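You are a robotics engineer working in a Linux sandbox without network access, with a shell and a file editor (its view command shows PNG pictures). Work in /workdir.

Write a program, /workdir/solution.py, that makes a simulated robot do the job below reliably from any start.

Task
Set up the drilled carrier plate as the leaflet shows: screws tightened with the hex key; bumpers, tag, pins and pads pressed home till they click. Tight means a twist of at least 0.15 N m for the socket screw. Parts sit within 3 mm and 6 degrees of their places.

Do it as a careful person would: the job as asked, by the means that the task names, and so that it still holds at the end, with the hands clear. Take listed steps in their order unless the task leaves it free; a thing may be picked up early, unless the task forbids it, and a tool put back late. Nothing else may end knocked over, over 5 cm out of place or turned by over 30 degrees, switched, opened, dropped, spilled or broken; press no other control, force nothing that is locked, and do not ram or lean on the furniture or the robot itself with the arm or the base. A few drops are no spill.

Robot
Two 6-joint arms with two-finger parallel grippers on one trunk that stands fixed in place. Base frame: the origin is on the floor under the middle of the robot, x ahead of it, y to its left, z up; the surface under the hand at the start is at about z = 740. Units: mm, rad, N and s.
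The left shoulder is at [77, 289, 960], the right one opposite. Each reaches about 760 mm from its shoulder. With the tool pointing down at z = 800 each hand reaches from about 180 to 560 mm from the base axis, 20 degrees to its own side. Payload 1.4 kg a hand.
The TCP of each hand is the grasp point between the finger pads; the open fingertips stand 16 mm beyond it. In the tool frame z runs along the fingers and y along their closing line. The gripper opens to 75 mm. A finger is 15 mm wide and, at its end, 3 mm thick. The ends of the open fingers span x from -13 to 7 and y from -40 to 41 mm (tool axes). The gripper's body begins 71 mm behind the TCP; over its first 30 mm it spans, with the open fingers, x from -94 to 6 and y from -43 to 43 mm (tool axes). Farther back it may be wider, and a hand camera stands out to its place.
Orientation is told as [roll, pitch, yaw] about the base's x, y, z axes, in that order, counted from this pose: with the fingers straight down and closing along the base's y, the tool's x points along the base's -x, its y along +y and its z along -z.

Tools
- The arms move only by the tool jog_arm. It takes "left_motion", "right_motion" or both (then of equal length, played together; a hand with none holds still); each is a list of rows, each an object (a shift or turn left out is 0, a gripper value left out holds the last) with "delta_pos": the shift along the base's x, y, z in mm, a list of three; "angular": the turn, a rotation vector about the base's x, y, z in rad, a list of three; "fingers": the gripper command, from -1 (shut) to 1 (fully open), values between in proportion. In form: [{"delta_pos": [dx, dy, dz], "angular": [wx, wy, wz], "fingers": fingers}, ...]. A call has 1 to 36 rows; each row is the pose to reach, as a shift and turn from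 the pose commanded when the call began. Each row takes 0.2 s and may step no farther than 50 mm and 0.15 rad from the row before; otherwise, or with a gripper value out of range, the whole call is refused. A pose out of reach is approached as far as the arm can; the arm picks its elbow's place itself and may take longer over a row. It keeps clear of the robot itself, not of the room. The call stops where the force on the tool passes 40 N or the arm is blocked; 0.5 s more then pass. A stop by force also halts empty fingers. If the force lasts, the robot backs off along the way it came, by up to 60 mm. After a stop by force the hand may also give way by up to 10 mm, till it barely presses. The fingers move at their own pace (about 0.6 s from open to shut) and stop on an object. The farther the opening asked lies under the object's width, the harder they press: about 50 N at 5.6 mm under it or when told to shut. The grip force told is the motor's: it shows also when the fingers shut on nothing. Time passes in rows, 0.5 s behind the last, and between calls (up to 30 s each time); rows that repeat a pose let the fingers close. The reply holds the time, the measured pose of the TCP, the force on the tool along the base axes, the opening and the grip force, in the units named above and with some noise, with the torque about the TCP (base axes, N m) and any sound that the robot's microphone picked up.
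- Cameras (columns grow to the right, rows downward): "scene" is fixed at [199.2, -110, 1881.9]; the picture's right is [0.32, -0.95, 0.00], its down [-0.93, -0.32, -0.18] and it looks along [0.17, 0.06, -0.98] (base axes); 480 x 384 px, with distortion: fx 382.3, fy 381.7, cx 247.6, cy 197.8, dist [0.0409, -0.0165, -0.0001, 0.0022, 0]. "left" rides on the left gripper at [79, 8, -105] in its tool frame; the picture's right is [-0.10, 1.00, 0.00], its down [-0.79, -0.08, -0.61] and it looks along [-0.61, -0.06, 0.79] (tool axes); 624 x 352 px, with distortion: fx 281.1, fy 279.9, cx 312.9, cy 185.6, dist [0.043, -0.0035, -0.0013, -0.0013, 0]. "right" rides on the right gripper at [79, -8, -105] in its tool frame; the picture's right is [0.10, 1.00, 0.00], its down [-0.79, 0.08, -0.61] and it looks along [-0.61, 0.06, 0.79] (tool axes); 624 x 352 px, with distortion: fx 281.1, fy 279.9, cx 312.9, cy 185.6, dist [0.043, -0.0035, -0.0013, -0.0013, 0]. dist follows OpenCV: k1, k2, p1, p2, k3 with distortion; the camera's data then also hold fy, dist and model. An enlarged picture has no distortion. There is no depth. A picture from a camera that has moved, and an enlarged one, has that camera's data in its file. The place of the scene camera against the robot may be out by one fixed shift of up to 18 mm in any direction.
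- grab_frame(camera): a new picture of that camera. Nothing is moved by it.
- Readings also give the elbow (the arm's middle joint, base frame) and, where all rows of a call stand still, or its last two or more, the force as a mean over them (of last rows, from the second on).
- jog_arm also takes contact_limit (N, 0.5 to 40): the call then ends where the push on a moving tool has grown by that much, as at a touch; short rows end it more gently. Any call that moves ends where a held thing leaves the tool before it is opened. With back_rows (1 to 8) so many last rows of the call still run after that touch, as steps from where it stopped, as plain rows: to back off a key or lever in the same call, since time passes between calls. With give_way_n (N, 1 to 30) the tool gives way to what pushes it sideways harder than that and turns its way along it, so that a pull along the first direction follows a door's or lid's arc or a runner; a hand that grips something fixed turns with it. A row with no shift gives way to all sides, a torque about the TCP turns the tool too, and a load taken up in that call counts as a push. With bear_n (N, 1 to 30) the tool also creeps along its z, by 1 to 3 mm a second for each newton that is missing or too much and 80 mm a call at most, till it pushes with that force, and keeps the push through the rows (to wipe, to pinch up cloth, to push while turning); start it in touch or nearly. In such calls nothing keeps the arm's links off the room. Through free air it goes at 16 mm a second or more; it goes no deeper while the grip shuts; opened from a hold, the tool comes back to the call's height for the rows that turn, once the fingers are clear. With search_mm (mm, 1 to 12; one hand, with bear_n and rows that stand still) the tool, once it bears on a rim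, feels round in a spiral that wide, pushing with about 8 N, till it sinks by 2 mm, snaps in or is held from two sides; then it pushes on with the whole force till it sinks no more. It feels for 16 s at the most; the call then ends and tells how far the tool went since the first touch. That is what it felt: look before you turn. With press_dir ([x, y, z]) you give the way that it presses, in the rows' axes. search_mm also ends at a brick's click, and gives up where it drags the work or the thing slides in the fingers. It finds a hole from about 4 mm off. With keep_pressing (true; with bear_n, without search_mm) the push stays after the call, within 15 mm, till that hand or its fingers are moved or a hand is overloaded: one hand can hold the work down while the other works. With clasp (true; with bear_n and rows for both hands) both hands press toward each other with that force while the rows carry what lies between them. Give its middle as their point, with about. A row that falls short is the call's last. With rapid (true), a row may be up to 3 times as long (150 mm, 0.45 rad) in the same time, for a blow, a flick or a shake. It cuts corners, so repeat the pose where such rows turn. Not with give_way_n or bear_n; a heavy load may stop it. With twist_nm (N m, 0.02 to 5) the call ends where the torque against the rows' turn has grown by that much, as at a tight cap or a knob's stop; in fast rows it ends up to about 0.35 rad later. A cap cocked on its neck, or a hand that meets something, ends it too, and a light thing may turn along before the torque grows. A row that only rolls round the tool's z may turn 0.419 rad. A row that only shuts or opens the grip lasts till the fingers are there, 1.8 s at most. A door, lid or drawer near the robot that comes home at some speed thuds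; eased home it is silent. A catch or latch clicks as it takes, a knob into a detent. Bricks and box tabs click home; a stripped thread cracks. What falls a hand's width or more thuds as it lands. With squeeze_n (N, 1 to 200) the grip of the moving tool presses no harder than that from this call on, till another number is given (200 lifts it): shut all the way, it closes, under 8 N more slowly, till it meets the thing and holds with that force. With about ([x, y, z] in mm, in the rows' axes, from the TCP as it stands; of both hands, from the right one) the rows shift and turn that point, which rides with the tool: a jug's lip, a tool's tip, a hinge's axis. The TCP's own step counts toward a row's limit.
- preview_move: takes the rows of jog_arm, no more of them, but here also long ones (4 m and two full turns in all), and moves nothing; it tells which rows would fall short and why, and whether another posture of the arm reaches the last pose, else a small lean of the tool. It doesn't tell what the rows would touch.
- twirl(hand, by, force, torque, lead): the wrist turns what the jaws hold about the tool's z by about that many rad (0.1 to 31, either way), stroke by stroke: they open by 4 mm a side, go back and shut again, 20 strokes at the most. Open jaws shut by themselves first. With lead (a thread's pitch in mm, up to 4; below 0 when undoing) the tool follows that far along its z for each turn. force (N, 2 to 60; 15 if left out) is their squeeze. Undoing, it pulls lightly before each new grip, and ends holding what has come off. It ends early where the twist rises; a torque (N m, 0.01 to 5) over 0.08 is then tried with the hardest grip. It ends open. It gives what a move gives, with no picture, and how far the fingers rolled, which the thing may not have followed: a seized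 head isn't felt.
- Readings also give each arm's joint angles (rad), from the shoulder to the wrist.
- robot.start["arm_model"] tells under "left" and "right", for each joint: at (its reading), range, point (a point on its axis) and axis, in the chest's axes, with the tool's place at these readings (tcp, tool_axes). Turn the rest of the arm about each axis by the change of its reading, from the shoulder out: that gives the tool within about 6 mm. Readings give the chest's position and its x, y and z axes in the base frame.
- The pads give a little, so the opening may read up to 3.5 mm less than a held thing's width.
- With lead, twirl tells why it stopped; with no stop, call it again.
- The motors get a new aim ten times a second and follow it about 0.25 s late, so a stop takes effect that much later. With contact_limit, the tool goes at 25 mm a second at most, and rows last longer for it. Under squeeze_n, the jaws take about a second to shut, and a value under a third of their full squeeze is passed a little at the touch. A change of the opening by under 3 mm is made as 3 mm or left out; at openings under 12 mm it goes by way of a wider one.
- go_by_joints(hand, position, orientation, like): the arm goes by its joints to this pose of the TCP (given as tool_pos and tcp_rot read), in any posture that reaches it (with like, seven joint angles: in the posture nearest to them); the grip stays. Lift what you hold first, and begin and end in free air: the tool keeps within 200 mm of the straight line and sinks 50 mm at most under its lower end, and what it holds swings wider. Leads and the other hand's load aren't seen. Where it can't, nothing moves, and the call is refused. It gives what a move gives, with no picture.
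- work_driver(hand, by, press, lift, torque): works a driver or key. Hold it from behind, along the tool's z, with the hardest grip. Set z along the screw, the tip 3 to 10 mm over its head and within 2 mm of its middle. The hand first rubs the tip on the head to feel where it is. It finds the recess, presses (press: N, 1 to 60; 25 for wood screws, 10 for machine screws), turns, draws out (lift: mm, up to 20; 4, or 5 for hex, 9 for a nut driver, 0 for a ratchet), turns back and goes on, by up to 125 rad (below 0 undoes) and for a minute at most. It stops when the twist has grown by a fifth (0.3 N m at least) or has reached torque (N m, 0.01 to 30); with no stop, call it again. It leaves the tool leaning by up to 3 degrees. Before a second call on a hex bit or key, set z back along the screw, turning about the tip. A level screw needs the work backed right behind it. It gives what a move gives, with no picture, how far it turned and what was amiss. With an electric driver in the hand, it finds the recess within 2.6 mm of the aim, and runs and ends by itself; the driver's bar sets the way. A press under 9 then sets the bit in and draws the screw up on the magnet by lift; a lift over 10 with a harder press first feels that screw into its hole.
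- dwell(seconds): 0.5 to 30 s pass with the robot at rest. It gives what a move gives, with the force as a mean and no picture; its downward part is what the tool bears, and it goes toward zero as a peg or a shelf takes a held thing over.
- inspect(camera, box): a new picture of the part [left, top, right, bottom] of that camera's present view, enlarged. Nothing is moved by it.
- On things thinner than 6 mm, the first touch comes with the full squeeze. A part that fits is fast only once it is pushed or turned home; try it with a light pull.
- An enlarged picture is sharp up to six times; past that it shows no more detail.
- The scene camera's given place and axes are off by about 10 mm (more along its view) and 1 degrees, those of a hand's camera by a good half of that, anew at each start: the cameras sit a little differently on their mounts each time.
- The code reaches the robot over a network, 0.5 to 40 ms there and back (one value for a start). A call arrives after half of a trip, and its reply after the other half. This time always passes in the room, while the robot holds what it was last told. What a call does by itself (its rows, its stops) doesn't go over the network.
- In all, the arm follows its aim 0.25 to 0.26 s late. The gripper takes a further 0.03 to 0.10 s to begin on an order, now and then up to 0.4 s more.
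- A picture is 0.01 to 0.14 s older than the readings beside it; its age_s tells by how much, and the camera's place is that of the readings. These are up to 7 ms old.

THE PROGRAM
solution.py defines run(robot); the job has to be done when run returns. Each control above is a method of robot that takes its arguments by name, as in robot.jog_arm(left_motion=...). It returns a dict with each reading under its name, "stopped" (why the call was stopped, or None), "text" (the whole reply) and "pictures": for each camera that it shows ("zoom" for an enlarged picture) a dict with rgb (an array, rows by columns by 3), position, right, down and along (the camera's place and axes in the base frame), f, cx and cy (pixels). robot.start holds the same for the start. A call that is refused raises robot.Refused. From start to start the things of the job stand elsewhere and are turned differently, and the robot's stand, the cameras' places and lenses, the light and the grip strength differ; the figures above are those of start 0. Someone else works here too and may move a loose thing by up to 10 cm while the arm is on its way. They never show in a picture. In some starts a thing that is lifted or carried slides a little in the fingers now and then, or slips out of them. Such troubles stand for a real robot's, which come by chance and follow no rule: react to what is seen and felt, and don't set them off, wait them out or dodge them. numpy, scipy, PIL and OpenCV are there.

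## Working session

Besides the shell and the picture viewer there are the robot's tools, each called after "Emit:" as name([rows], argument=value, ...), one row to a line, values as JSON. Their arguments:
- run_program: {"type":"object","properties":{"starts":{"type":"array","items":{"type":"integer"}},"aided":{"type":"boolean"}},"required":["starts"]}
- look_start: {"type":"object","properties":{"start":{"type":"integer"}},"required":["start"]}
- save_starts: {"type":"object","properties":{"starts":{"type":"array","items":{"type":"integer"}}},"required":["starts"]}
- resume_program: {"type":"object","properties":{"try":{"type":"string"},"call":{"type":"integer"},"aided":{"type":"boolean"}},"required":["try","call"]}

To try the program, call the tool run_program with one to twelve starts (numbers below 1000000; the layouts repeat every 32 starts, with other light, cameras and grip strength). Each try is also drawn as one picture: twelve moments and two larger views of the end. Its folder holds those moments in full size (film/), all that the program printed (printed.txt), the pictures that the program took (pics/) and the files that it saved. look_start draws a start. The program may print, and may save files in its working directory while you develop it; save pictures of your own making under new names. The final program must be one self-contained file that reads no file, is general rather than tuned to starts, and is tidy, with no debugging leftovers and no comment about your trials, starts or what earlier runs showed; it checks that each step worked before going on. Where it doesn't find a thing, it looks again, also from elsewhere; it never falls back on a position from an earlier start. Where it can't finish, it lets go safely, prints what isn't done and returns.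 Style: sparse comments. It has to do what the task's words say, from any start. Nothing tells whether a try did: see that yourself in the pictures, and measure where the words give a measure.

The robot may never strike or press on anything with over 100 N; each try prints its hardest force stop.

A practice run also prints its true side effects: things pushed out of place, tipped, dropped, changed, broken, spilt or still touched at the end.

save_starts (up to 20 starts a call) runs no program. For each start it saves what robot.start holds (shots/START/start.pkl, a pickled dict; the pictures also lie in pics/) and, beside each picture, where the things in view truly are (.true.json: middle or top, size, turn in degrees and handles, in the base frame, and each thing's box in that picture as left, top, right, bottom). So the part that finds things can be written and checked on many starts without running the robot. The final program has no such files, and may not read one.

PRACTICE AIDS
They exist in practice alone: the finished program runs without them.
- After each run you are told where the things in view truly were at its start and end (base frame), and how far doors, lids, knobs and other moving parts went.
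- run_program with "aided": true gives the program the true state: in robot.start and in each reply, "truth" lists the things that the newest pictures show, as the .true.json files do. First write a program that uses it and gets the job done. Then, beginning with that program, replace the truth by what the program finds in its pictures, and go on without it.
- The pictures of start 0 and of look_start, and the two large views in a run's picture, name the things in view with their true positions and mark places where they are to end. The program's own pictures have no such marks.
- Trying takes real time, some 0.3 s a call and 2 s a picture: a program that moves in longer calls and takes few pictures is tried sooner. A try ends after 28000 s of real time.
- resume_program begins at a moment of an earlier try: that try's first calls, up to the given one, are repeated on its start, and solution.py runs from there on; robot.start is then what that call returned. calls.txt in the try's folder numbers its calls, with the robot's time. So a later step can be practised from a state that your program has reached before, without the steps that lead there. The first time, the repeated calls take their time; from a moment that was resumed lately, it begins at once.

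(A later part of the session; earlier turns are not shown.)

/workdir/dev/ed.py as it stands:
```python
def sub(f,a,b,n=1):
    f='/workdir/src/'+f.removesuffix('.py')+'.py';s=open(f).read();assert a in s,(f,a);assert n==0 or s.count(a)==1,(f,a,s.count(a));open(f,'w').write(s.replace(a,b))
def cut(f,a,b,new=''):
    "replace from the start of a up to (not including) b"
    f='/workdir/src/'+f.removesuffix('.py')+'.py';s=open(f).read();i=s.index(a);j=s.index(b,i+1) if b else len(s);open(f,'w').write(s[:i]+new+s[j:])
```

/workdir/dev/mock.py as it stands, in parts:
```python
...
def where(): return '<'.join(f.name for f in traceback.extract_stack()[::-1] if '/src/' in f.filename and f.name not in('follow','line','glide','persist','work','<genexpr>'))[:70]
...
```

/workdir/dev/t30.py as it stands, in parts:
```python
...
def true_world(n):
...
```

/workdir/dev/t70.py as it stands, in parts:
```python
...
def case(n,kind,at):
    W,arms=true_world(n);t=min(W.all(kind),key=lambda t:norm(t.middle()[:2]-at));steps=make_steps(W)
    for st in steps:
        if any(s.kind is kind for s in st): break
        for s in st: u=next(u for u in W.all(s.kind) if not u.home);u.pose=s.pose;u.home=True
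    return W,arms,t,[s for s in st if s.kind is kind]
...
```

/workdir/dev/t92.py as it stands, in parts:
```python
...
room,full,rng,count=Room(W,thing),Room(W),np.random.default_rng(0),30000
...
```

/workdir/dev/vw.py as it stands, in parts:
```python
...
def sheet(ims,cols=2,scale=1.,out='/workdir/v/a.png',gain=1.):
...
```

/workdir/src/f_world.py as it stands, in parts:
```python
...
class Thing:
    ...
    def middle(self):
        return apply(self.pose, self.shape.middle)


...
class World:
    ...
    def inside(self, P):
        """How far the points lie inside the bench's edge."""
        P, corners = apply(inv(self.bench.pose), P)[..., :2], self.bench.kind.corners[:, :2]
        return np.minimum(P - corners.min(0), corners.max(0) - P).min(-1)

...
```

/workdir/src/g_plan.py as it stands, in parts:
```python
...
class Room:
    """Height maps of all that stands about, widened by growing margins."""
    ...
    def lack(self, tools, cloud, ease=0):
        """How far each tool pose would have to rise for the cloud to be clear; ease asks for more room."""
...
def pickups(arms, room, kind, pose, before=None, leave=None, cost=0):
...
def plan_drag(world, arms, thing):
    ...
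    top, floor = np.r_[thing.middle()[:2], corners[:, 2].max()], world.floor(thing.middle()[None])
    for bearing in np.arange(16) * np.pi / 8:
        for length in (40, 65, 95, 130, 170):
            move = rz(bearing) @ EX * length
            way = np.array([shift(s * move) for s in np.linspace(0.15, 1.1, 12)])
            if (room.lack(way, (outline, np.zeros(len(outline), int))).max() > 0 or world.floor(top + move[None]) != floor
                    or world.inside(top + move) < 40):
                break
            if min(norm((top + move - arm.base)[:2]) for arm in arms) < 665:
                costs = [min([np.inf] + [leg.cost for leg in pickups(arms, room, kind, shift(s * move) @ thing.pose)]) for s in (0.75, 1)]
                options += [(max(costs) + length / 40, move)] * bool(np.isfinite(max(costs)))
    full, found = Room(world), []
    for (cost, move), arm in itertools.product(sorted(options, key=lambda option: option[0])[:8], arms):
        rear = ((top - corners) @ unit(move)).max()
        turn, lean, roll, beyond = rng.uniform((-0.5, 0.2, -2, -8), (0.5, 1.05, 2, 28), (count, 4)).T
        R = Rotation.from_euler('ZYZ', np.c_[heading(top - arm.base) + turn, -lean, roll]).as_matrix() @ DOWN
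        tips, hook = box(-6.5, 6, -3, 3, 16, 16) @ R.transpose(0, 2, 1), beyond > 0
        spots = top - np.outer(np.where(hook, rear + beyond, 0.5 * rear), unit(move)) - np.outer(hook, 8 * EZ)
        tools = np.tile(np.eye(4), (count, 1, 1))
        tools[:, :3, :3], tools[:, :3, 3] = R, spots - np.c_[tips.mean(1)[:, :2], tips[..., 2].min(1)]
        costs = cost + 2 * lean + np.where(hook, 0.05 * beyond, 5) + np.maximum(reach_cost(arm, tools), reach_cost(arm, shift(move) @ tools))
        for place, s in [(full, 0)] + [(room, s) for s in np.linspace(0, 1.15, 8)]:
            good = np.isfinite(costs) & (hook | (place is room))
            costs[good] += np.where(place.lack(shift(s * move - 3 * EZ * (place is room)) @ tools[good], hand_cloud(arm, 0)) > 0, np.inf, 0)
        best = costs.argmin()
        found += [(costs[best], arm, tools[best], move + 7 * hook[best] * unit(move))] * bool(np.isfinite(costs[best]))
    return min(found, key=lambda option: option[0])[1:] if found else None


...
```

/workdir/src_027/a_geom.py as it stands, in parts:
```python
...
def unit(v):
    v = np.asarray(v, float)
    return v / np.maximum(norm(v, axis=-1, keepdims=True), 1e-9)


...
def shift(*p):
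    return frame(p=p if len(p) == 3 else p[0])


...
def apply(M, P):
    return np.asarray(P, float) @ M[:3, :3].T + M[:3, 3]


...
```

```bash
cd /workdir; cat src/l_job.py; cat dev/t90.py
```

```text
# ---------------------------------------------------------------- the job

class Job(Screwer):
    def loose(self, *kinds):
        return [thing for thing in self.world.all(*kinds) if not thing.home]

    def search(self, spot):
        """Look again round the spot, and farther afield if need be, till every loose thing is accounted for."""
        world, views = self.world, []
        spot = np.r_[spot[:2], world.floor(spot[None])[0] + 10]
        for _ in range(3):
            views += self.look_at(spot, views)
        for thing in self.loose(KEY, *PARTS):
            if norm(thing.middle() - spot) < 160 and all(arm.held is not thing for arm in self.arms):
                fills = [colour_fill(world, view, thing.kind, thing.pose) for view in views if world.coverage(view, thing.middle()[None])[0]]
                if fills and max(fills) < 0.3:
                    world.things.remove(thing)
        world.find_missing(views)
        note('search', spot, [kind.name for kind in world.missing()], [(t.kind.name, t.middle(), t.fill) for t in self.loose(KEY, *PARTS) if norm(t.middle() - spot) < 160])
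        if world.missing() or not all(thing.sure for thing in self.loose(KEY, *PARTS) if norm(thing.middle() - spot) < 160):
            self.stock_take(views)

    def find_again(self, thing):
        if all(arm.held is not thing for arm in self.arms):
            self.world.things.remove(thing)
            self.search(thing.middle())

    def find_plate_again(self):
        world, views = self.world, []
        for _ in range(3):
            views += self.look_at(world.plate[:3, 3], views)
        found = find_plate(views)
        if found:
            moved = level(found.pose, PLATE_TOP) @ inv(world.plate)
            world.plate = moved @ world.plate
            for thing in world.all(*PARTS):
                thing.pose = moved @ thing.pose if thing.home else thing.pose
        world.things = [thing for thing in world.things if thing.kind is not BLOCK] + (world.find_fixture(views, BLOCK) or world.all(BLOCK))

    def recover(self, trouble):
        """Get the hands clear after a mishap and find out where things now are."""
        self.link.call('dwell', seconds=0.7)
        lost, spot = getattr(trouble, 'thing', None), None
        for arm in self.arms:
            if arm.has_lost():
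                lost, arm.held.pose, arm.held = arm.held, arm.pose() @ arm.grip, None
            if not arm.held and self.link.reply[arm.name + '_finger_force'] > 3:
                arm.fingers(min(75, arm.width() + 10))
            if isinstance(trouble, Stopped) and not is_parked(arm):
                spot = arm.pose()[:3, 3]
        for arm in sorted(self.arms, key=lambda arm: arm.held is not None):
            self.park(arm)
        for arm in self.arms:
            if arm.held and isinstance(trouble, Balked):
                self.put_aside(arm)
        if lost:
            spot = lost.middle()
            self.world.things.remove(lost)
            self.world.ghosts.append(lost)
            for seat in itertools.chain(*self.steps):
                seat.thing = None if seat.thing is lost else seat.thing
        if isinstance(trouble, Astray):
            self.find_plate_again()
        if spot is not None:
            self.search(spot)

    def persist(self, action, *arguments, tries=5):
        for _ in range(tries):
            try:
                action(*arguments)
                return True
            except (Trouble, ValueError, IndexError) as trouble:
                print(f'{trouble}')
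                note('trouble', trouble)
                with contextlib.suppress(Trouble):
                    self.recover(trouble)
        for arm in self.arms:
            if arm.held:
                self.put_aside(arm)
        return False

    def put_aside(self, arm):
        """Lay down what the hand holds."""
        thing, room = arm.held, Room(self.world, arm.held)
        legs, poses = [Leg(arm, inv(arm.grip), arm.span, 0)], resting_poses(self.world, room, thing.kind, thing.kind.lies)
        for overshoot in (0, -2, -5, -12):
            options = [option for pose in poses for option in setdowns(room, thing.kind, pose, legs, overshoot)]
            if options:
                tool = min(options, key=lambda option: option[0] + 0.03 * option[2][2, 3])[2]
                with contextlib.suppress(Trouble):
                    self.set_down(arm, shift(0, 0, -overshoot) @ tool @ arm.grip, tool)
                    thing.pose = shift(0, 0, overshoot) @ thing.pose
                return

    def follow_route(self, thing, legs):
        """Carry the thing along its legs; False if it comes to sit in the fingers otherwise than planned."""
        for leg in legs:
            if leg.aloft:
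                self.hand_over(thing, leg)
            elif leg.take is not None:
                if leg.before:
                    self.set_down(leg.before.arm, leg.leave @ inv(leg.before.grasp), leg.leave)
                self.pick(thing, leg)
            axis = np.outer((0, thing.kind.height), EZ)
            if norm(apply(leg.arm.grip, axis) - apply(inv(leg.grasp), axis), axis=1).max() > 3 + 0.03 * thing.kind.height:
                return False
        return True

    def fetch(self, seats):
        """Get a part for one of these seats into a hand that can fit it; returns the arm, the seat and the tool pose there."""
        kind = seats[0].kind
        if not self.loose(kind):
            self.stock_take([])
        for attempt in range(6):
            things = [arm.held for arm in self.arms if arm.held] or sorted(self.loose(kind), key=lambda thing: (
                -self.world.floor(thing.middle()[None])[0], min(norm(thing.middle() - base) for base in BASES.values())))
            thing, route = next(((thing, route) for thing in things for route in [plan_route(self.world, self.arms, thing, seats)] if route), (None, None))
            if route:
                _, legs, seat, tool = route
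                note('=====', seat.name, kind.name, [(l.arm.name, l.aloft, l.width, round(np.degrees(angle(l.take[:3, 2], -EZ)))) for l in legs if l.take is not None], 'lean', np.degrees(angle(tool[:3, 2], -EZ)), route[0], 't', self.link.reply['t'])
                if self.follow_route(thing, legs):
                    return legs[-1].arm, seat, tool
            elif any(arm.held for arm in self.arms):
                self.put_aside(self.arms[self.arms[0].held is None])
            elif not any(self.draw_near(thing, attempt % 2 == 0) for thing in things):
                break
        raise Trouble(f'no {kind.name} can be brought to its place')

    def draw_near(self, thing, rather_slide):
        """Move a thing that cannot be taken properly where it lies to a handier spot."""
        leg, slide = rough_pickup(self.world, self.arms, thing), None
        if thing.kind.height < 20 and thing.pose[2, 2] > 0.97 and (not leg or rather_slide and leg.cost > 3.5):
            slide = plan_drag(self.world, self.arms, thing)
        if slide:
            self.drag(thing, *slide)
        elif leg:
            note('=====', 'rough', thing.kind.name, [(leg.arm.name, False, round(leg.width), round(np.degrees(angle(leg.take[:3, 2], -EZ))))], 'lean', 0, 99 + leg.cost, 't', self.link.reply['t'])
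            self.pick(thing, leg)
            self.put_aside(leg.arm)
        if leg or slide:
            self.find_again(thing)
        return bool(leg or slide)

    def fit_one(self, seats):
        seat, arm = next((seat for seat in seats if seat.thing), None), None
        if not seat:
            arm, seat, tool = self.fetch(seats)
            self.enter(arm, seat, tool)
            self.press(arm, seat, tool)
        self.confirm(seat, arm)

    def return_key(self, stand):
        """Stand the key in its block again."""
        keys = [key for key in self.world.all(KEY) if all(arm.held is not key for arm in self.arms)]
        if not (keys and keys[0].pose[2, 2] > 0.98 and norm(apply(inv(stand.pose), keys[0].pose[:3, 3])) < 15):
            self.stand_key(self.fetch([stand])[0], stand)

    def use_key(self, stand, seats):
        """Tighten those of the screws that are not yet tight."""
        arm = next((arm for arm in self.arms if arm.held), None)
        if not arm:
            keys = self.world.all(KEY)
            if not keys or keys[0].pose[2, 2] < 0.97:
                self.return_key(stand)
            arm = self.take_key(self.world.all(KEY)[0], seats)
        for seat in seats:
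            if not seat.tight:
                self.tighten(arm, seat)

    def tighten_screws(self, seats):
        seats = [seat for seat in seats if seat.done and self.persist(self.run_down, seat, tries=3)]
        keys, blocks = self.world.all(KEY), self.world.all(BLOCK)
        if seats and keys and blocks:
            stand = KeyStand(self.world, keys[0])
            self.persist(self.use_key, stand, seats)
            if not self.persist(self.return_key, stand):
                print('Not done: the hex key is not back in its block.')

    def work(self):
        for step in self.steps:
            for kind in dict.fromkeys(seat.kind for seat in step):
                seats = [seat for seat in step if seat.kind is kind and not seat.done and (not seat.under or seat.under.done)]
                while seats:
                    if not self.persist(self.fit_one, seats):
                        seats.remove(next((seat for seat in seats if seat.thing), seats[0]))
                    seats = [seat for seat in seats if not seat.done]
                    note('hook', 'seat', self)
            if step[0].kind is SCREW:
                self.tighten_screws(step)
                note('hook', 'screws', self)

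    def run(self):
        try:
            self.survey()
        except Trouble as trouble:
            print(f'Nothing is done: {trouble}.')
            return
        self.steps = make_steps(self.world)
        note('hook', 'survey', self)
        self.work()
        for arm in self.arms:
            self.persist(self.park, arm, tries=2)
        undone = [f'{seat.kind.name} at {seat.name}' for seat in itertools.chain(*self.steps) if not seat.done or seat.kind is SCREW and not seat.tight]
        print('Not done: ' + ', '.join(undone) + '.' if undone else 'The plate is set up.')


def run(robot):
    Job(robot).run()
from t70 import *
ims=[]
for n,kind in ((7,BUMPER),(11,BUMPER),(24,BUMPER),(16,PAD),(16,GUIDE),(26,GUIDE)):
  W,arms=true_world(n)
  for at in [t.middle()[:2] for t in W.all(kind) if min(norm((t.middle()-b)[:2]) for b in BASES.values())>685]:
    W,arms,t,seats=case(n,kind,at);t.pose=shift(0,0,max(0,TABLE-apply(t.pose,kind.corners)[:,2].min()))@t.pose
    r=plan_route(W,arms,t,seats);leg=rough_pickup(W,arms,t);t2=time.time();extra=[];msg=f'rough {leg.cost:.1f}' if leg else ''
    d=plan_drag(W,arms,t)
    if d: msg+=f" drag {d[0].name} {d[2].round()} lean {np.degrees(angle(d[1][:3,2],-EZ)):.0f} ytilt {np.degrees(np.arcsin(d[1][2,1])):.0f} tip {(apply(d[1],16*EZ)-t.middle()).round()} slack {d[0].slack(d[1]):.2f}";extra=[(make_hand(0),d[1],d[0].mirror)]
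    print(n,kind.name,t.middle().round(),'ROUTE' if r else '',msg,f'{time.time()-t2:.1f}',flush=True)
    im=top(W,t.middle(),extra=extra);cv2.putText(im,f'{n} {kind.name}',(4,14),0,.5,(255,255,0));ims.append(cv2.resize(im,(300,300),interpolation=cv2.INTER_AREA))
sheet(ims,4,1)
```

```bash
cd /workdir/dev; export OMP_NUM_THREADS=1 OPENBLAS_NUM_THREADS=1
python - <<'E'
from ed import *
sub('g_plan','''    full, found = Room(world), []
    for (cost, move), arm in itertools.product(sorted(options, key=lambda option: option[0])[:8], arms):
        rear = ((top - corners) @ unit(move)).max()
        turn, lean, roll, beyond = rng.uniform((-0.5, 0.2, -2, -8), (0.5, 1.05, 2, 28), (count, 4)).T''','''    full, found = Room(world), []
    for (cost, move), arm in itertools.product(sorted(options, key=lambda option: option[0]), arms):
        if cost + 0.5 > min([np.inf] + [option[0] for option in found]):
            break
        rear = ((top - corners) @ unit(move)).max()
        turn, lean, roll, beyond = rng.uniform((-0.75, 0.2, -2, -8), (0.75, 1.1, 2, 28), (count, 4)).T''')
sub('g_plan','np.where(hook, 0.05 * beyond, 5)','np.where(hook, 0.05 * beyond, 8)')
E
timeout 550 python t90.py
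```

```text
7 bumper [ 754. -203.  749.] ROUTE rough 3.7 drag right [-51.  51.   0.] lean 61 ytilt -30 tip [ 17. -18.   7.] slack 0.44 2.6
11 bumper [693.   7. 749.]   drag left [  0. 130.   0.] lean 47 ytilt -45 tip [-0. -7. 12.] slack 0.33 0.5
24 bumper [ 753. -270.  749.] ROUTE rough 2.8 drag right [-33. -33.   0.] lean 55 ytilt 51 tip [21. 21.  5.] slack 0.44 3.0
16 pad [ 752. -320.  747.]  rough 3.0 drag right [-43. -18.   0.] lean 57 ytilt 35 tip [20.  8.  4.] slack 0.36 3.2
16 pad [ 759. -139.  747.]   drag right [-72. -72.   0.] lean 61 ytilt 55 tip [21. 21.  3.] slack 0.14 1.8
16 end guide [689.  -1. 749.]  rough 4.8 drag right [-52. 127.   0.] lean 44 ytilt 44 tip [ 16. -38.   3.] slack 0.25 0.7
26 end guide [ 767. -223.  749.]  rough 5.1 drag right [-72. -72.   0.] lean 61 ytilt 55 tip [26. 26.  5.] slack 0.38 1.3
```

```bash
cd /workdir; cat src/i_hands.py
```

```text
# ---------------------------------------------------------------- picking up, passing on and setting down

SQUEEZE = {BUMPER: 25, PAD: 25}


class Gone(Trouble):
    """A thing is not where it was thought to be."""

    def __init__(self, thing):
        super().__init__(f'the {thing.kind.name} is not where it was')
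        self.thing = thing


def widened(points, margin):
    return np.vstack([points + margin * e for e in (EX, -EX, EY, -EY)])


def around(thing, pose, margin):
    return widened(apply(pose, thing.kind.corners), margin)


def colour_fill(world, view, kind, pose):
    """From -1 to 1: how much of the thing's outline shows its colour."""
    middles, normals = kind.painted.skin
    facing = np.maximum(normals @ unit(apply(inv(pose), view.pose[:3, 3]) - kind.shape.middle), 0)
    votes = Evidence(world, [view], kind.colour, []).read(0, apply(pose, middles))
    return facing @ votes / (facing @ (votes != 0) + 0.1 * facing.sum())


class Handler(Worker):
    def opening(self, arm, room, tool, width):
        """The widest useful opening for which there is room."""
        for spare in (20, 14):
            if room.lack(tool[None], hand_cloud(arm, min(75, width + spare)), 1)[0] <= 0:
                return min(75, width + spare)
        return min(75, width + 9)

    def examine(self, arm, thing, doubt):
        """Measure a resting thing from close by; the arm's own height error is learnt with it."""
        view, spot = arm.look(around(thing, thing.pose, 6 + 2 * doubt)), thing.kind.painted.middle
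        old, upright = apply(thing.pose, spot), abs(thing.pose[2, 2]) > 0.98
        leaning = upright and thing.kind is KEY
        turns = [0.04 if leaning else 0.006] * 2 + [1e-3 if thing.kind.round and abs(thing.pose[2, 2]) > 0.999 else 0.03 * doubt]
        found = fit(thing.shape, thing.pose, [(view, view.pose)], [doubt, doubt, 0.5 * doubt, *turns], shift(old),
                    self.world.blockers(thing), colour=thing.kind.colour)
        fill, middle = colour_fill(self.world, view, thing.kind, found.pose), apply(found.pose, spot)
        note('view', view, 'examine', thing.kind.name, found.pose)
        note('examine', thing.kind.name, found.score, fill, found.count, middle - old, np.degrees(found.pose[:2, 2]))
        if found.score < 0.3 and fill < 0.6 or fill < -0.1:
            raise Gone(thing)
        turn = rotvec(found.pose @ inv(thing.pose)) * (leaning, leaning, 1)
        thing.pose = frame(rot(turn), (*middle[:2], old[2])) @ shift(-old) @ thing.pose
        arm.local, thing.sure = shift(0, 0, old[2] - middle[2]) @ arm.local, True

    def grip(self, arm, thing, leg, tool, opening):
        """Shut the fingers on the thing; the tool pose is the one that was aimed at."""
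        arm.fingers(0, SQUEEZE.get(thing.kind, 200))
        miss = untwist(inv(arm.pose()) @ tool)
        note('closed', arm.width(), leg.width, self.link.reply[arm.name + '_finger_force'], miss * (1, 1, 1, 57, 57, 57))
        least, most = (4, leg.width + 6) if leg.rough else (leg.width - (7 if thing.kind in SQUEEZE else 4), leg.width + 2.5)
        if not least < arm.width() < most:
            arm.fingers(opening)
            return False
        arm.held, arm.span = thing, arm.width() + 2 if leg.rough else leg.width
        arm.grip = twist(miss * (1, 0, 1, 0, 1, 0)) @ (inv(leg.grasp) if leg.rough else inv(tool) @ thing.pose)
        return True

    def let_go(self, arm, spare=8):
        arm.held = None
        arm.fingers(min(75, arm.span + spare))

    def take_hold(self, thing, leg):
        """Come down on a resting thing, looking on the way, and grip it; returns the pose just above."""
        arm, grasp = leg.arm, inv(thing.pose) @ leg.take
        opening = self.opening(arm, Room(self.world, thing), leg.take, leg.width)
        way = perch(arm, Room(self.world), hand_cloud(arm, opening), leg.take, 0)
        above = shift(way[min(2, len(way) - 1)][:3, 3] - leg.take[:3, 3])
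        self.travel(arm, way[-1], opening)
        self.examine(arm, thing, 3.0)
        arm.line(above @ thing.pose @ grasp, step=12)
        for aside in (0, 0, 1.5, -1.5):
            self.examine(arm, thing, 1.2)
            arm.settle(above @ thing.pose @ grasp @ shift(0, aside, 0), 0.4 * (opening - leg.width), (0, 0, 10), 4)
            arm.line(thing.pose @ grasp @ shift(0, aside, 0), step=10)
            if (arm.pose() - thing.pose @ grasp)[2, 3] < 5:
                arm.settle(thing.pose @ grasp, 0.8, (0, 0, 10), 4)
                note('miss', untwist(inv(thing.pose @ grasp) @ arm.pose()) * (1, 1, 1, 57, 57, 57))
                if self.grip(arm, thing, leg, thing.pose @ grasp, opening):
                    return above @ thing.pose @ grasp
            note('held up', (arm.pose() - thing.pose @ grasp)[2, 3])
            arm.line(above @ thing.pose @ grasp, step=10)
        raise Gone(thing)

    def pick(self, thing, leg):
        leg.arm.line(self.take_hold(thing, leg), step=10)
        self.check_grip(leg.arm)

    def fit_held(self, arm, views, doubt, others=()):
        """Measure how the thing sits in the fingers; it may have slid down in them, and rubber is squashed."""
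        thing, view = arm.held, views[-1]
        narrow = min(1, (arm.width() + 1.1) / arm.span) if thing.kind is BUMPER else 1
        middle = shift(apply(arm.grip, thing.shape.middle))
        squash = inv(arm.grip) @ middle @ np.diag([narrow ** -0.2, narrow, 1, 1]) @ inv(middle) @ arm.grip

        def fit_from(pose, doubt):
            sigma = np.array([1, 0.4, 1, 0.008, 0.003 if thing.kind is KEY else 0.04, 0.008]) * np.minimum(doubt, (9, 1.5, 9, 1.5, 9, 1.5))
            return fit(thing.kind.painted, pose, [(v, view.pose) for v in views], sigma, view.tool @ shift(0, 0, 8),
                       lambda view: [(view.hand, view.tool, 0.8), *others], colour=thing.kind.colour)

        start = view.tool @ arm.grip @ squash
        found = fit_from(start, doubt)
        if found.score < 0.58:
            slid = fit_from(max((fit_from(shift(0, 0, -drop) @ start, 3) for drop in (0, 6, 12, 18)), key=lambda f: f.score).pose, 1)
            note('slid', found.score, found.count, slid.score, slid.count)
            found = slid if slid.score > max(found.score + 0.05, 0.38) and slid.count > 0.6 * found.count else found
        grip = inv(view.tool) @ found.pose @ np.linalg.inv(squash)
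        note('held', thing.kind.name, found.score, found.count, untwist(shift(0, 0, -8) @ grip @ inv(arm.grip) @ shift(0, 0, 8)) * (1, 1, 1, 57, 57, 57))
        note('view', view, 'held', thing.kind.name, found.pose)
        if found.score > 0.33:
            arm.grip = twist(untwist(grip))
        return found.score > 0.33

    def find_tip(self, arm, view, doubt):
        """Measure how far the key's tip has swung about the handle."""
        pose = view.tool @ arm.grip
        handle = pose @ shift(KEY.painted.middle)

        def merit(found):
            uv = view.project(apply(inv(view.pose) @ found.pose, np.outer(np.arange(1, 11), EZ)))
            black = COLOURS['black'].take(tones(view.sample(uv[:, None]), view.arm.wood)).mean()
            return found.score * min(1, found.count / 25) - 0.3 * black - 0.02 * gap(found.pose, pose)[0] / doubt

        found = max((fit(KEY_TIP, handle @ frame(ry(0.04 * step)) @ inv(handle) @ pose, [(view, view.pose)],
                         [0.01, 0.01, 0.01, 0.012, 0.025, 0.01], handle, colour='bright') for step in range(-int(doubt ** 2), int(doubt ** 2) + 1)), key=merit)
        note('tip', found.score, found.count, merit(found), apply(inv(pose), found.pose[:3, 3]))
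        note('view', view, 'tip', 'hex key', found.pose)
        if merit(found) > 0.25:
            arm.grip = inv(view.tool) @ found.pose

    def check_grip(self, arm):
        if arm.has_lost():
            raise Trouble(f'the {arm.held.kind.name} slipped out')
        if not self.fit_held(arm, [arm.look(around(arm.held, arm.pose() @ arm.grip, 8))], 1.5):
            self.fit_held(arm, [arm.look(around(arm.held, shift(0, 0, -10) @ arm.pose() @ arm.grip, 25))], 2.5)

    def hand_over(self, thing, leg):
        giver, taker, opening = leg.before.arm, leg.arm, leg.width + 12
        self.travel(giver, leg.leave)
        self.check_grip(giver)
        thing.pose = giver.pose() @ giver.grip
        spin = inv(thing.pose) @ leg.take @ inv(leg.grasp)
        grasp = frame(rz(np.arctan2(spin[1, 0] - spin[0, 1], spin[0, 0] + spin[1, 1]) * thing.kind.round)) @ leg.grasp
        self.travel(taker, thing.pose @ grasp @ shift(0, 0, -45), opening, alone=False)
        for doubt, back in ((3.0, 18), (1.2, 0)):
            thing.pose = giver.pose() @ giver.grip
            view = taker.look(around(thing, thing.pose, 6 + 2 * doubt))
            found = fit(thing.shape, thing.pose, [(view, view.pose)], [doubt] * 3 + [0.01 * doubt] * 3, shift(thing.middle()),
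                        lambda view: [(view.hand, view.tool, 1), (giver.hand(), giver.pose(), 1.5)], colour=thing.kind.colour)
            note('view', view, 'offered', thing.kind.name, found.pose)
            note('offered', found.score, found.count, apply(found.pose, thing.shape.middle) - thing.middle(), 'apart', hand_distance([taker.pose()], hand_cloud(taker, opening), giver))
            if found.score > 0.3:
                taker.local = thing.pose @ inv(found.pose) @ taker.local
            taker.line(thing.pose @ grasp @ shift(0, 0, -back), step=10)
        thing.pose = giver.pose() @ giver.grip
        taker.settle(thing.pose @ grasp, 0.8, (0, 0, 10), 4)
        note('miss', untwist(inv(thing.pose @ grasp) @ taker.pose()) * (1, 1, 1, 57, 57, 57))
        note('view', taker.look(), 'meeting', thing.kind.name, thing.pose)
        gripped = self.grip(taker, thing, leg, thing.pose @ grasp, opening)
        if gripped:
            self.let_go(giver, 10)
        free = giver if gripped else taker
        free.line(free.pose(free.goal) @ shift(0, 0, -45), step=12)
        self.park(free)
        if not gripped:
            raise Trouble(f'the other hand missed the {thing.kind.name}')
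        self.check_grip(taker)

    def aim(self, arm, pose, tool, rise=0.0):
        """The tool pose, turned like the given one, that holds the part so far above the pose."""
        if arm.held.kind.round:
            spin = inv(pose) @ tool @ arm.grip
            pose = pose @ frame(rz(np.arctan2(spin[1, 0] - spin[0, 1], spin[0, 0] + spin[1, 1])))
        return shift(0, 0, rise) @ pose @ inv(arm.grip)

    def rise(self, arm, height=22):
        start = arm.pose(arm.goal)
        arm.line(perch(arm, Room(self.world, arm.held), hand_cloud(arm, arm.width(), True), start, 3)[:1 + round(height / 10)][-1], step=10)

    def drag(self, thing, arm, tool, move):
        """Slide the thing along with the shut fingertips."""
        start = thing.middle()
        self.travel(arm, shift(0, 0, 20) @ tool, 30)
        self.examine(arm, thing, 3.0)
        tool = shift(thing.middle() - start) @ tool
        arm.fingers(0)
        arm.line(shift(0, 0, 5) @ tool, step=8)
        arm.settle(shift(0, 0, 5) @ tool, 1.0, (0, 0, 16), 4)
        press = 4 if apply(tool, 16 * EZ)[2] > apply(thing.pose, thing.kind.corners)[:, 2].max() else 1
        arm.line(tool, step=5, learn=0, press=press)
        note('drag', thing.kind.name, arm.name, move, np.degrees(angle(tool[:3, 2], -EZ)), (arm.pose() - tool)[:3, 3])
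        arm.line(shift(move) @ tool, step=6, learn=0, press=press)
        note('dragged', (arm.pose() - tool)[:3, 3])
        thing.pose = shift((arm.pose() - tool)[:3, 3] * (1, 1, 0)) @ thing.pose
        arm.line(shift(0, 0, 25) @ arm.pose(), step=10, learn=0)

    def set_down(self, arm, pose, tool):
        thing = arm.held
        self.travel(arm, self.aim(arm, pose, tool, 20))
        self.check_grip(arm)
        pose = self.aim(arm, pose, tool) @ arm.grip
        arm.line(self.aim(arm, pose, tool, -3), step=5, learn=0)
        miss = untwist(inv(shift(pose[:3, 3])) @ arm.pose() @ arm.grip @ inv(frame(pose[:3, :3])))
        thing.pose = frame(rz(miss[5]) @ pose[:3, :3], pose[:3, 3] + miss[:3] * (1, 1, 0))
        self.let_go(arm)
        self.rise(arm)
```

```bash
cd /workdir/dev; export OMP_NUM_THREADS=1 OPENBLAS_NUM_THREADS=1
cat t92.py; cat > t93.py <<'E'
from t70 import *
W,arms=true_world(11);kind=BUMPER
W,arms,thing,seats=case(11,kind,(693,7));thing.pose=shift(0,0,max(0,TABLE-apply(thing.pose,kind.corners)[:,2].min()))@thing.pose
world=W;room=Room(W,thing)
corners = apply(thing.pose, kind.corners)
outline = np.float32(np.c_[corners[:, :2], np.full(len(corners), corners[:, 2].min() + 4)])
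top, floor = np.r_[thing.middle()[:2], corners[:, 2].max()], world.floor(thing.middle()[None])
for bearing in np.arange(16) * np.pi / 8:
    for length in (40, 65, 95, 130, 170, 200):
        move = rz(bearing) @ EX * length
        way = np.array([shift(s * move) for s in np.linspace(0.15, 1.1, 12)])
        if (room.lack(way, (outline, np.zeros(len(outline), int))).max() > 0 or world.floor(top + move[None]) != floor or world.inside(top + move) < 40):
            print(np.degrees(bearing),length,'blocked');break
        d=min(norm((top + move - arm.base)[:2]) for arm in arms)
        costs = [min([np.inf] + [leg.cost for leg in pickups(arms, room, kind, shift(s * move) @ thing.pose)]) for s in (0.75, 1)]
        print(np.degrees(bearing),length,round(d),np.round(costs,1))
sheet([top_ for top_ in [__import__('t70').top(W,thing.middle())]],1,1)
E
timeout 550 python t93.py | grep -v "inf inf"
```

```text
from t70 import *
W,arms,thing,seats=case(11,BUMPER,(693,7));world=W
print([(t.kind.name,t.middle().round()) for t in W.things if norm((t.middle()-thing.middle())[:2])<230],W.plate[:3,3],np.degrees(heading(W.plate[:3,0])))
room,full,rng,count=Room(W,thing),Room(W),np.random.default_rng(0),30000
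top_=np.r_[thing.middle()[:2],758]
for deg in (67,90,100,112,135,-90,-112,-135):
  move=rz(np.radians(deg))@EX*60
  for arm in arms:
    turn, lean, roll, beyond = rng.uniform((-0.7, 0.2, -2, 0), (0.7, 1.1, 2, 28), (count, 4)).T
    R = Rotation.from_euler('ZYZ', np.c_[heading(top_ - arm.base) + turn, -lean, roll]).as_matrix() @ DOWN
    tips= box(-6.5, 6, -3, 3, 16, 16) @ R.transpose(0, 2, 1)
    spots = top_ - np.outer(14+beyond, unit(move)) - 8*EZ
    tools = np.tile(np.eye(4), (count, 1, 1))
    tools[:, :3, :3], tools[:, :3, 3] = R, spots - np.c_[tips.mean(1)[:, :2], tips[..., 2].min(1)]
    g=np.isfinite(reach_cost(arm,tools));a=g.sum();g[g]=full.lack(tools[g],hand_cloud(arm,0))<=0;b=g.sum();c=[]
    for s in np.linspace(0,3,10):
        g[g]=room.lack(shift(s*move-3*EZ)@tools[g],hand_cloud(arm,0))<=0;c.append(int(g.sum()))
    print(deg,arm.name,a,b,c)
for y in range(-200,260,30): print(y,[round(min([np.inf]+[l.cost for l in pickups(arms,room,BUMPER,shift(x,y,0)@thing.pose)]),1) for x in (-20,0,20)],end=' ')
0.0 65 blocked
22.5 65 blocked
45.0 95 blocked
67.5 170 blocked
90.0 65 673 [inf  4.]
90.0 95 664 [inf 3.6]
90.0 130 654 [3.6 1.4]
90.0 170 645 [1.8 1.2]
90.0 200 640 [1.2 1.2]
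112.5 40 669 [inf 3.7]
112.5 65 652 [3.3 inf]
112.5 95 blocked
135.0 65 blocked
157.5 40 blocked
180.0 40 blocked
202.5 40 blocked
225.0 65 blocked
247.49999999999997 95 blocked
270.0 40 687 [3.6 3.4]
270.0 65 678 [3.2 2.4]
270.0 95 blocked
292.5 65 703 [inf 3.5]
292.5 95 705 [3.9 3.9]
292.5 130 blocked
315.0 95 blocked
337.5 65 blocked
```

```bash
cd /workdir/dev; export OMP_NUM_THREADS=1 OPENBLAS_NUM_THREADS=1
python - <<'E'
from ed import *
sub('g_plan','for arm in arms) < 665:','for arm in arms) < 690:')
sub('g_plan','options += [(max(costs) + length / 40, move)]','options += [(1.5 * max(costs) + length / 40, move)]')
E
timeout 550 python t90.py
```

```text
7 bumper [ 754. -203.  749.] ROUTE rough 3.7 drag right [-51.  51.   0.] lean 60 ytilt -48 tip [ 18. -18.   6.] slack 0.46 3.4
11 bumper [693.   7. 749.]   drag left [ -0. -47.   0.] lean 46 ytilt -46 tip [-0. 31.  3.] slack 0.42 0.8
24 bumper [ 753. -270.  749.] ROUTE rough 2.8 drag right [-33. -33.   0.] lean 61 ytilt 41 tip [17. 17.  6.] slack 0.48 4.2
16 pad [ 752. -320.  747.]  rough 3.0 drag right [-51.  51.   0.] lean 59 ytilt -33 tip [ 14. -14.   4.] slack 0.39 4.4
16 pad [ 759. -139.  747.]   drag right [-94.  39.   0.] lean 62 ytilt -50 tip [ 24. -10.   4.] slack 0.20 2.5
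16 end guide [689.  -1. 749.]  rough 4.8 drag right [-52. 127.   0.] lean 44 ytilt 44 tip [ 16. -38.   3.] slack 0.25 0.7
26 end guide [ 767. -223.  749.]  rough 5.1 drag right [-72. -72.   0.] lean 63 ytilt 59 tip [27. 27.  5.] slack 0.40 1.5
```

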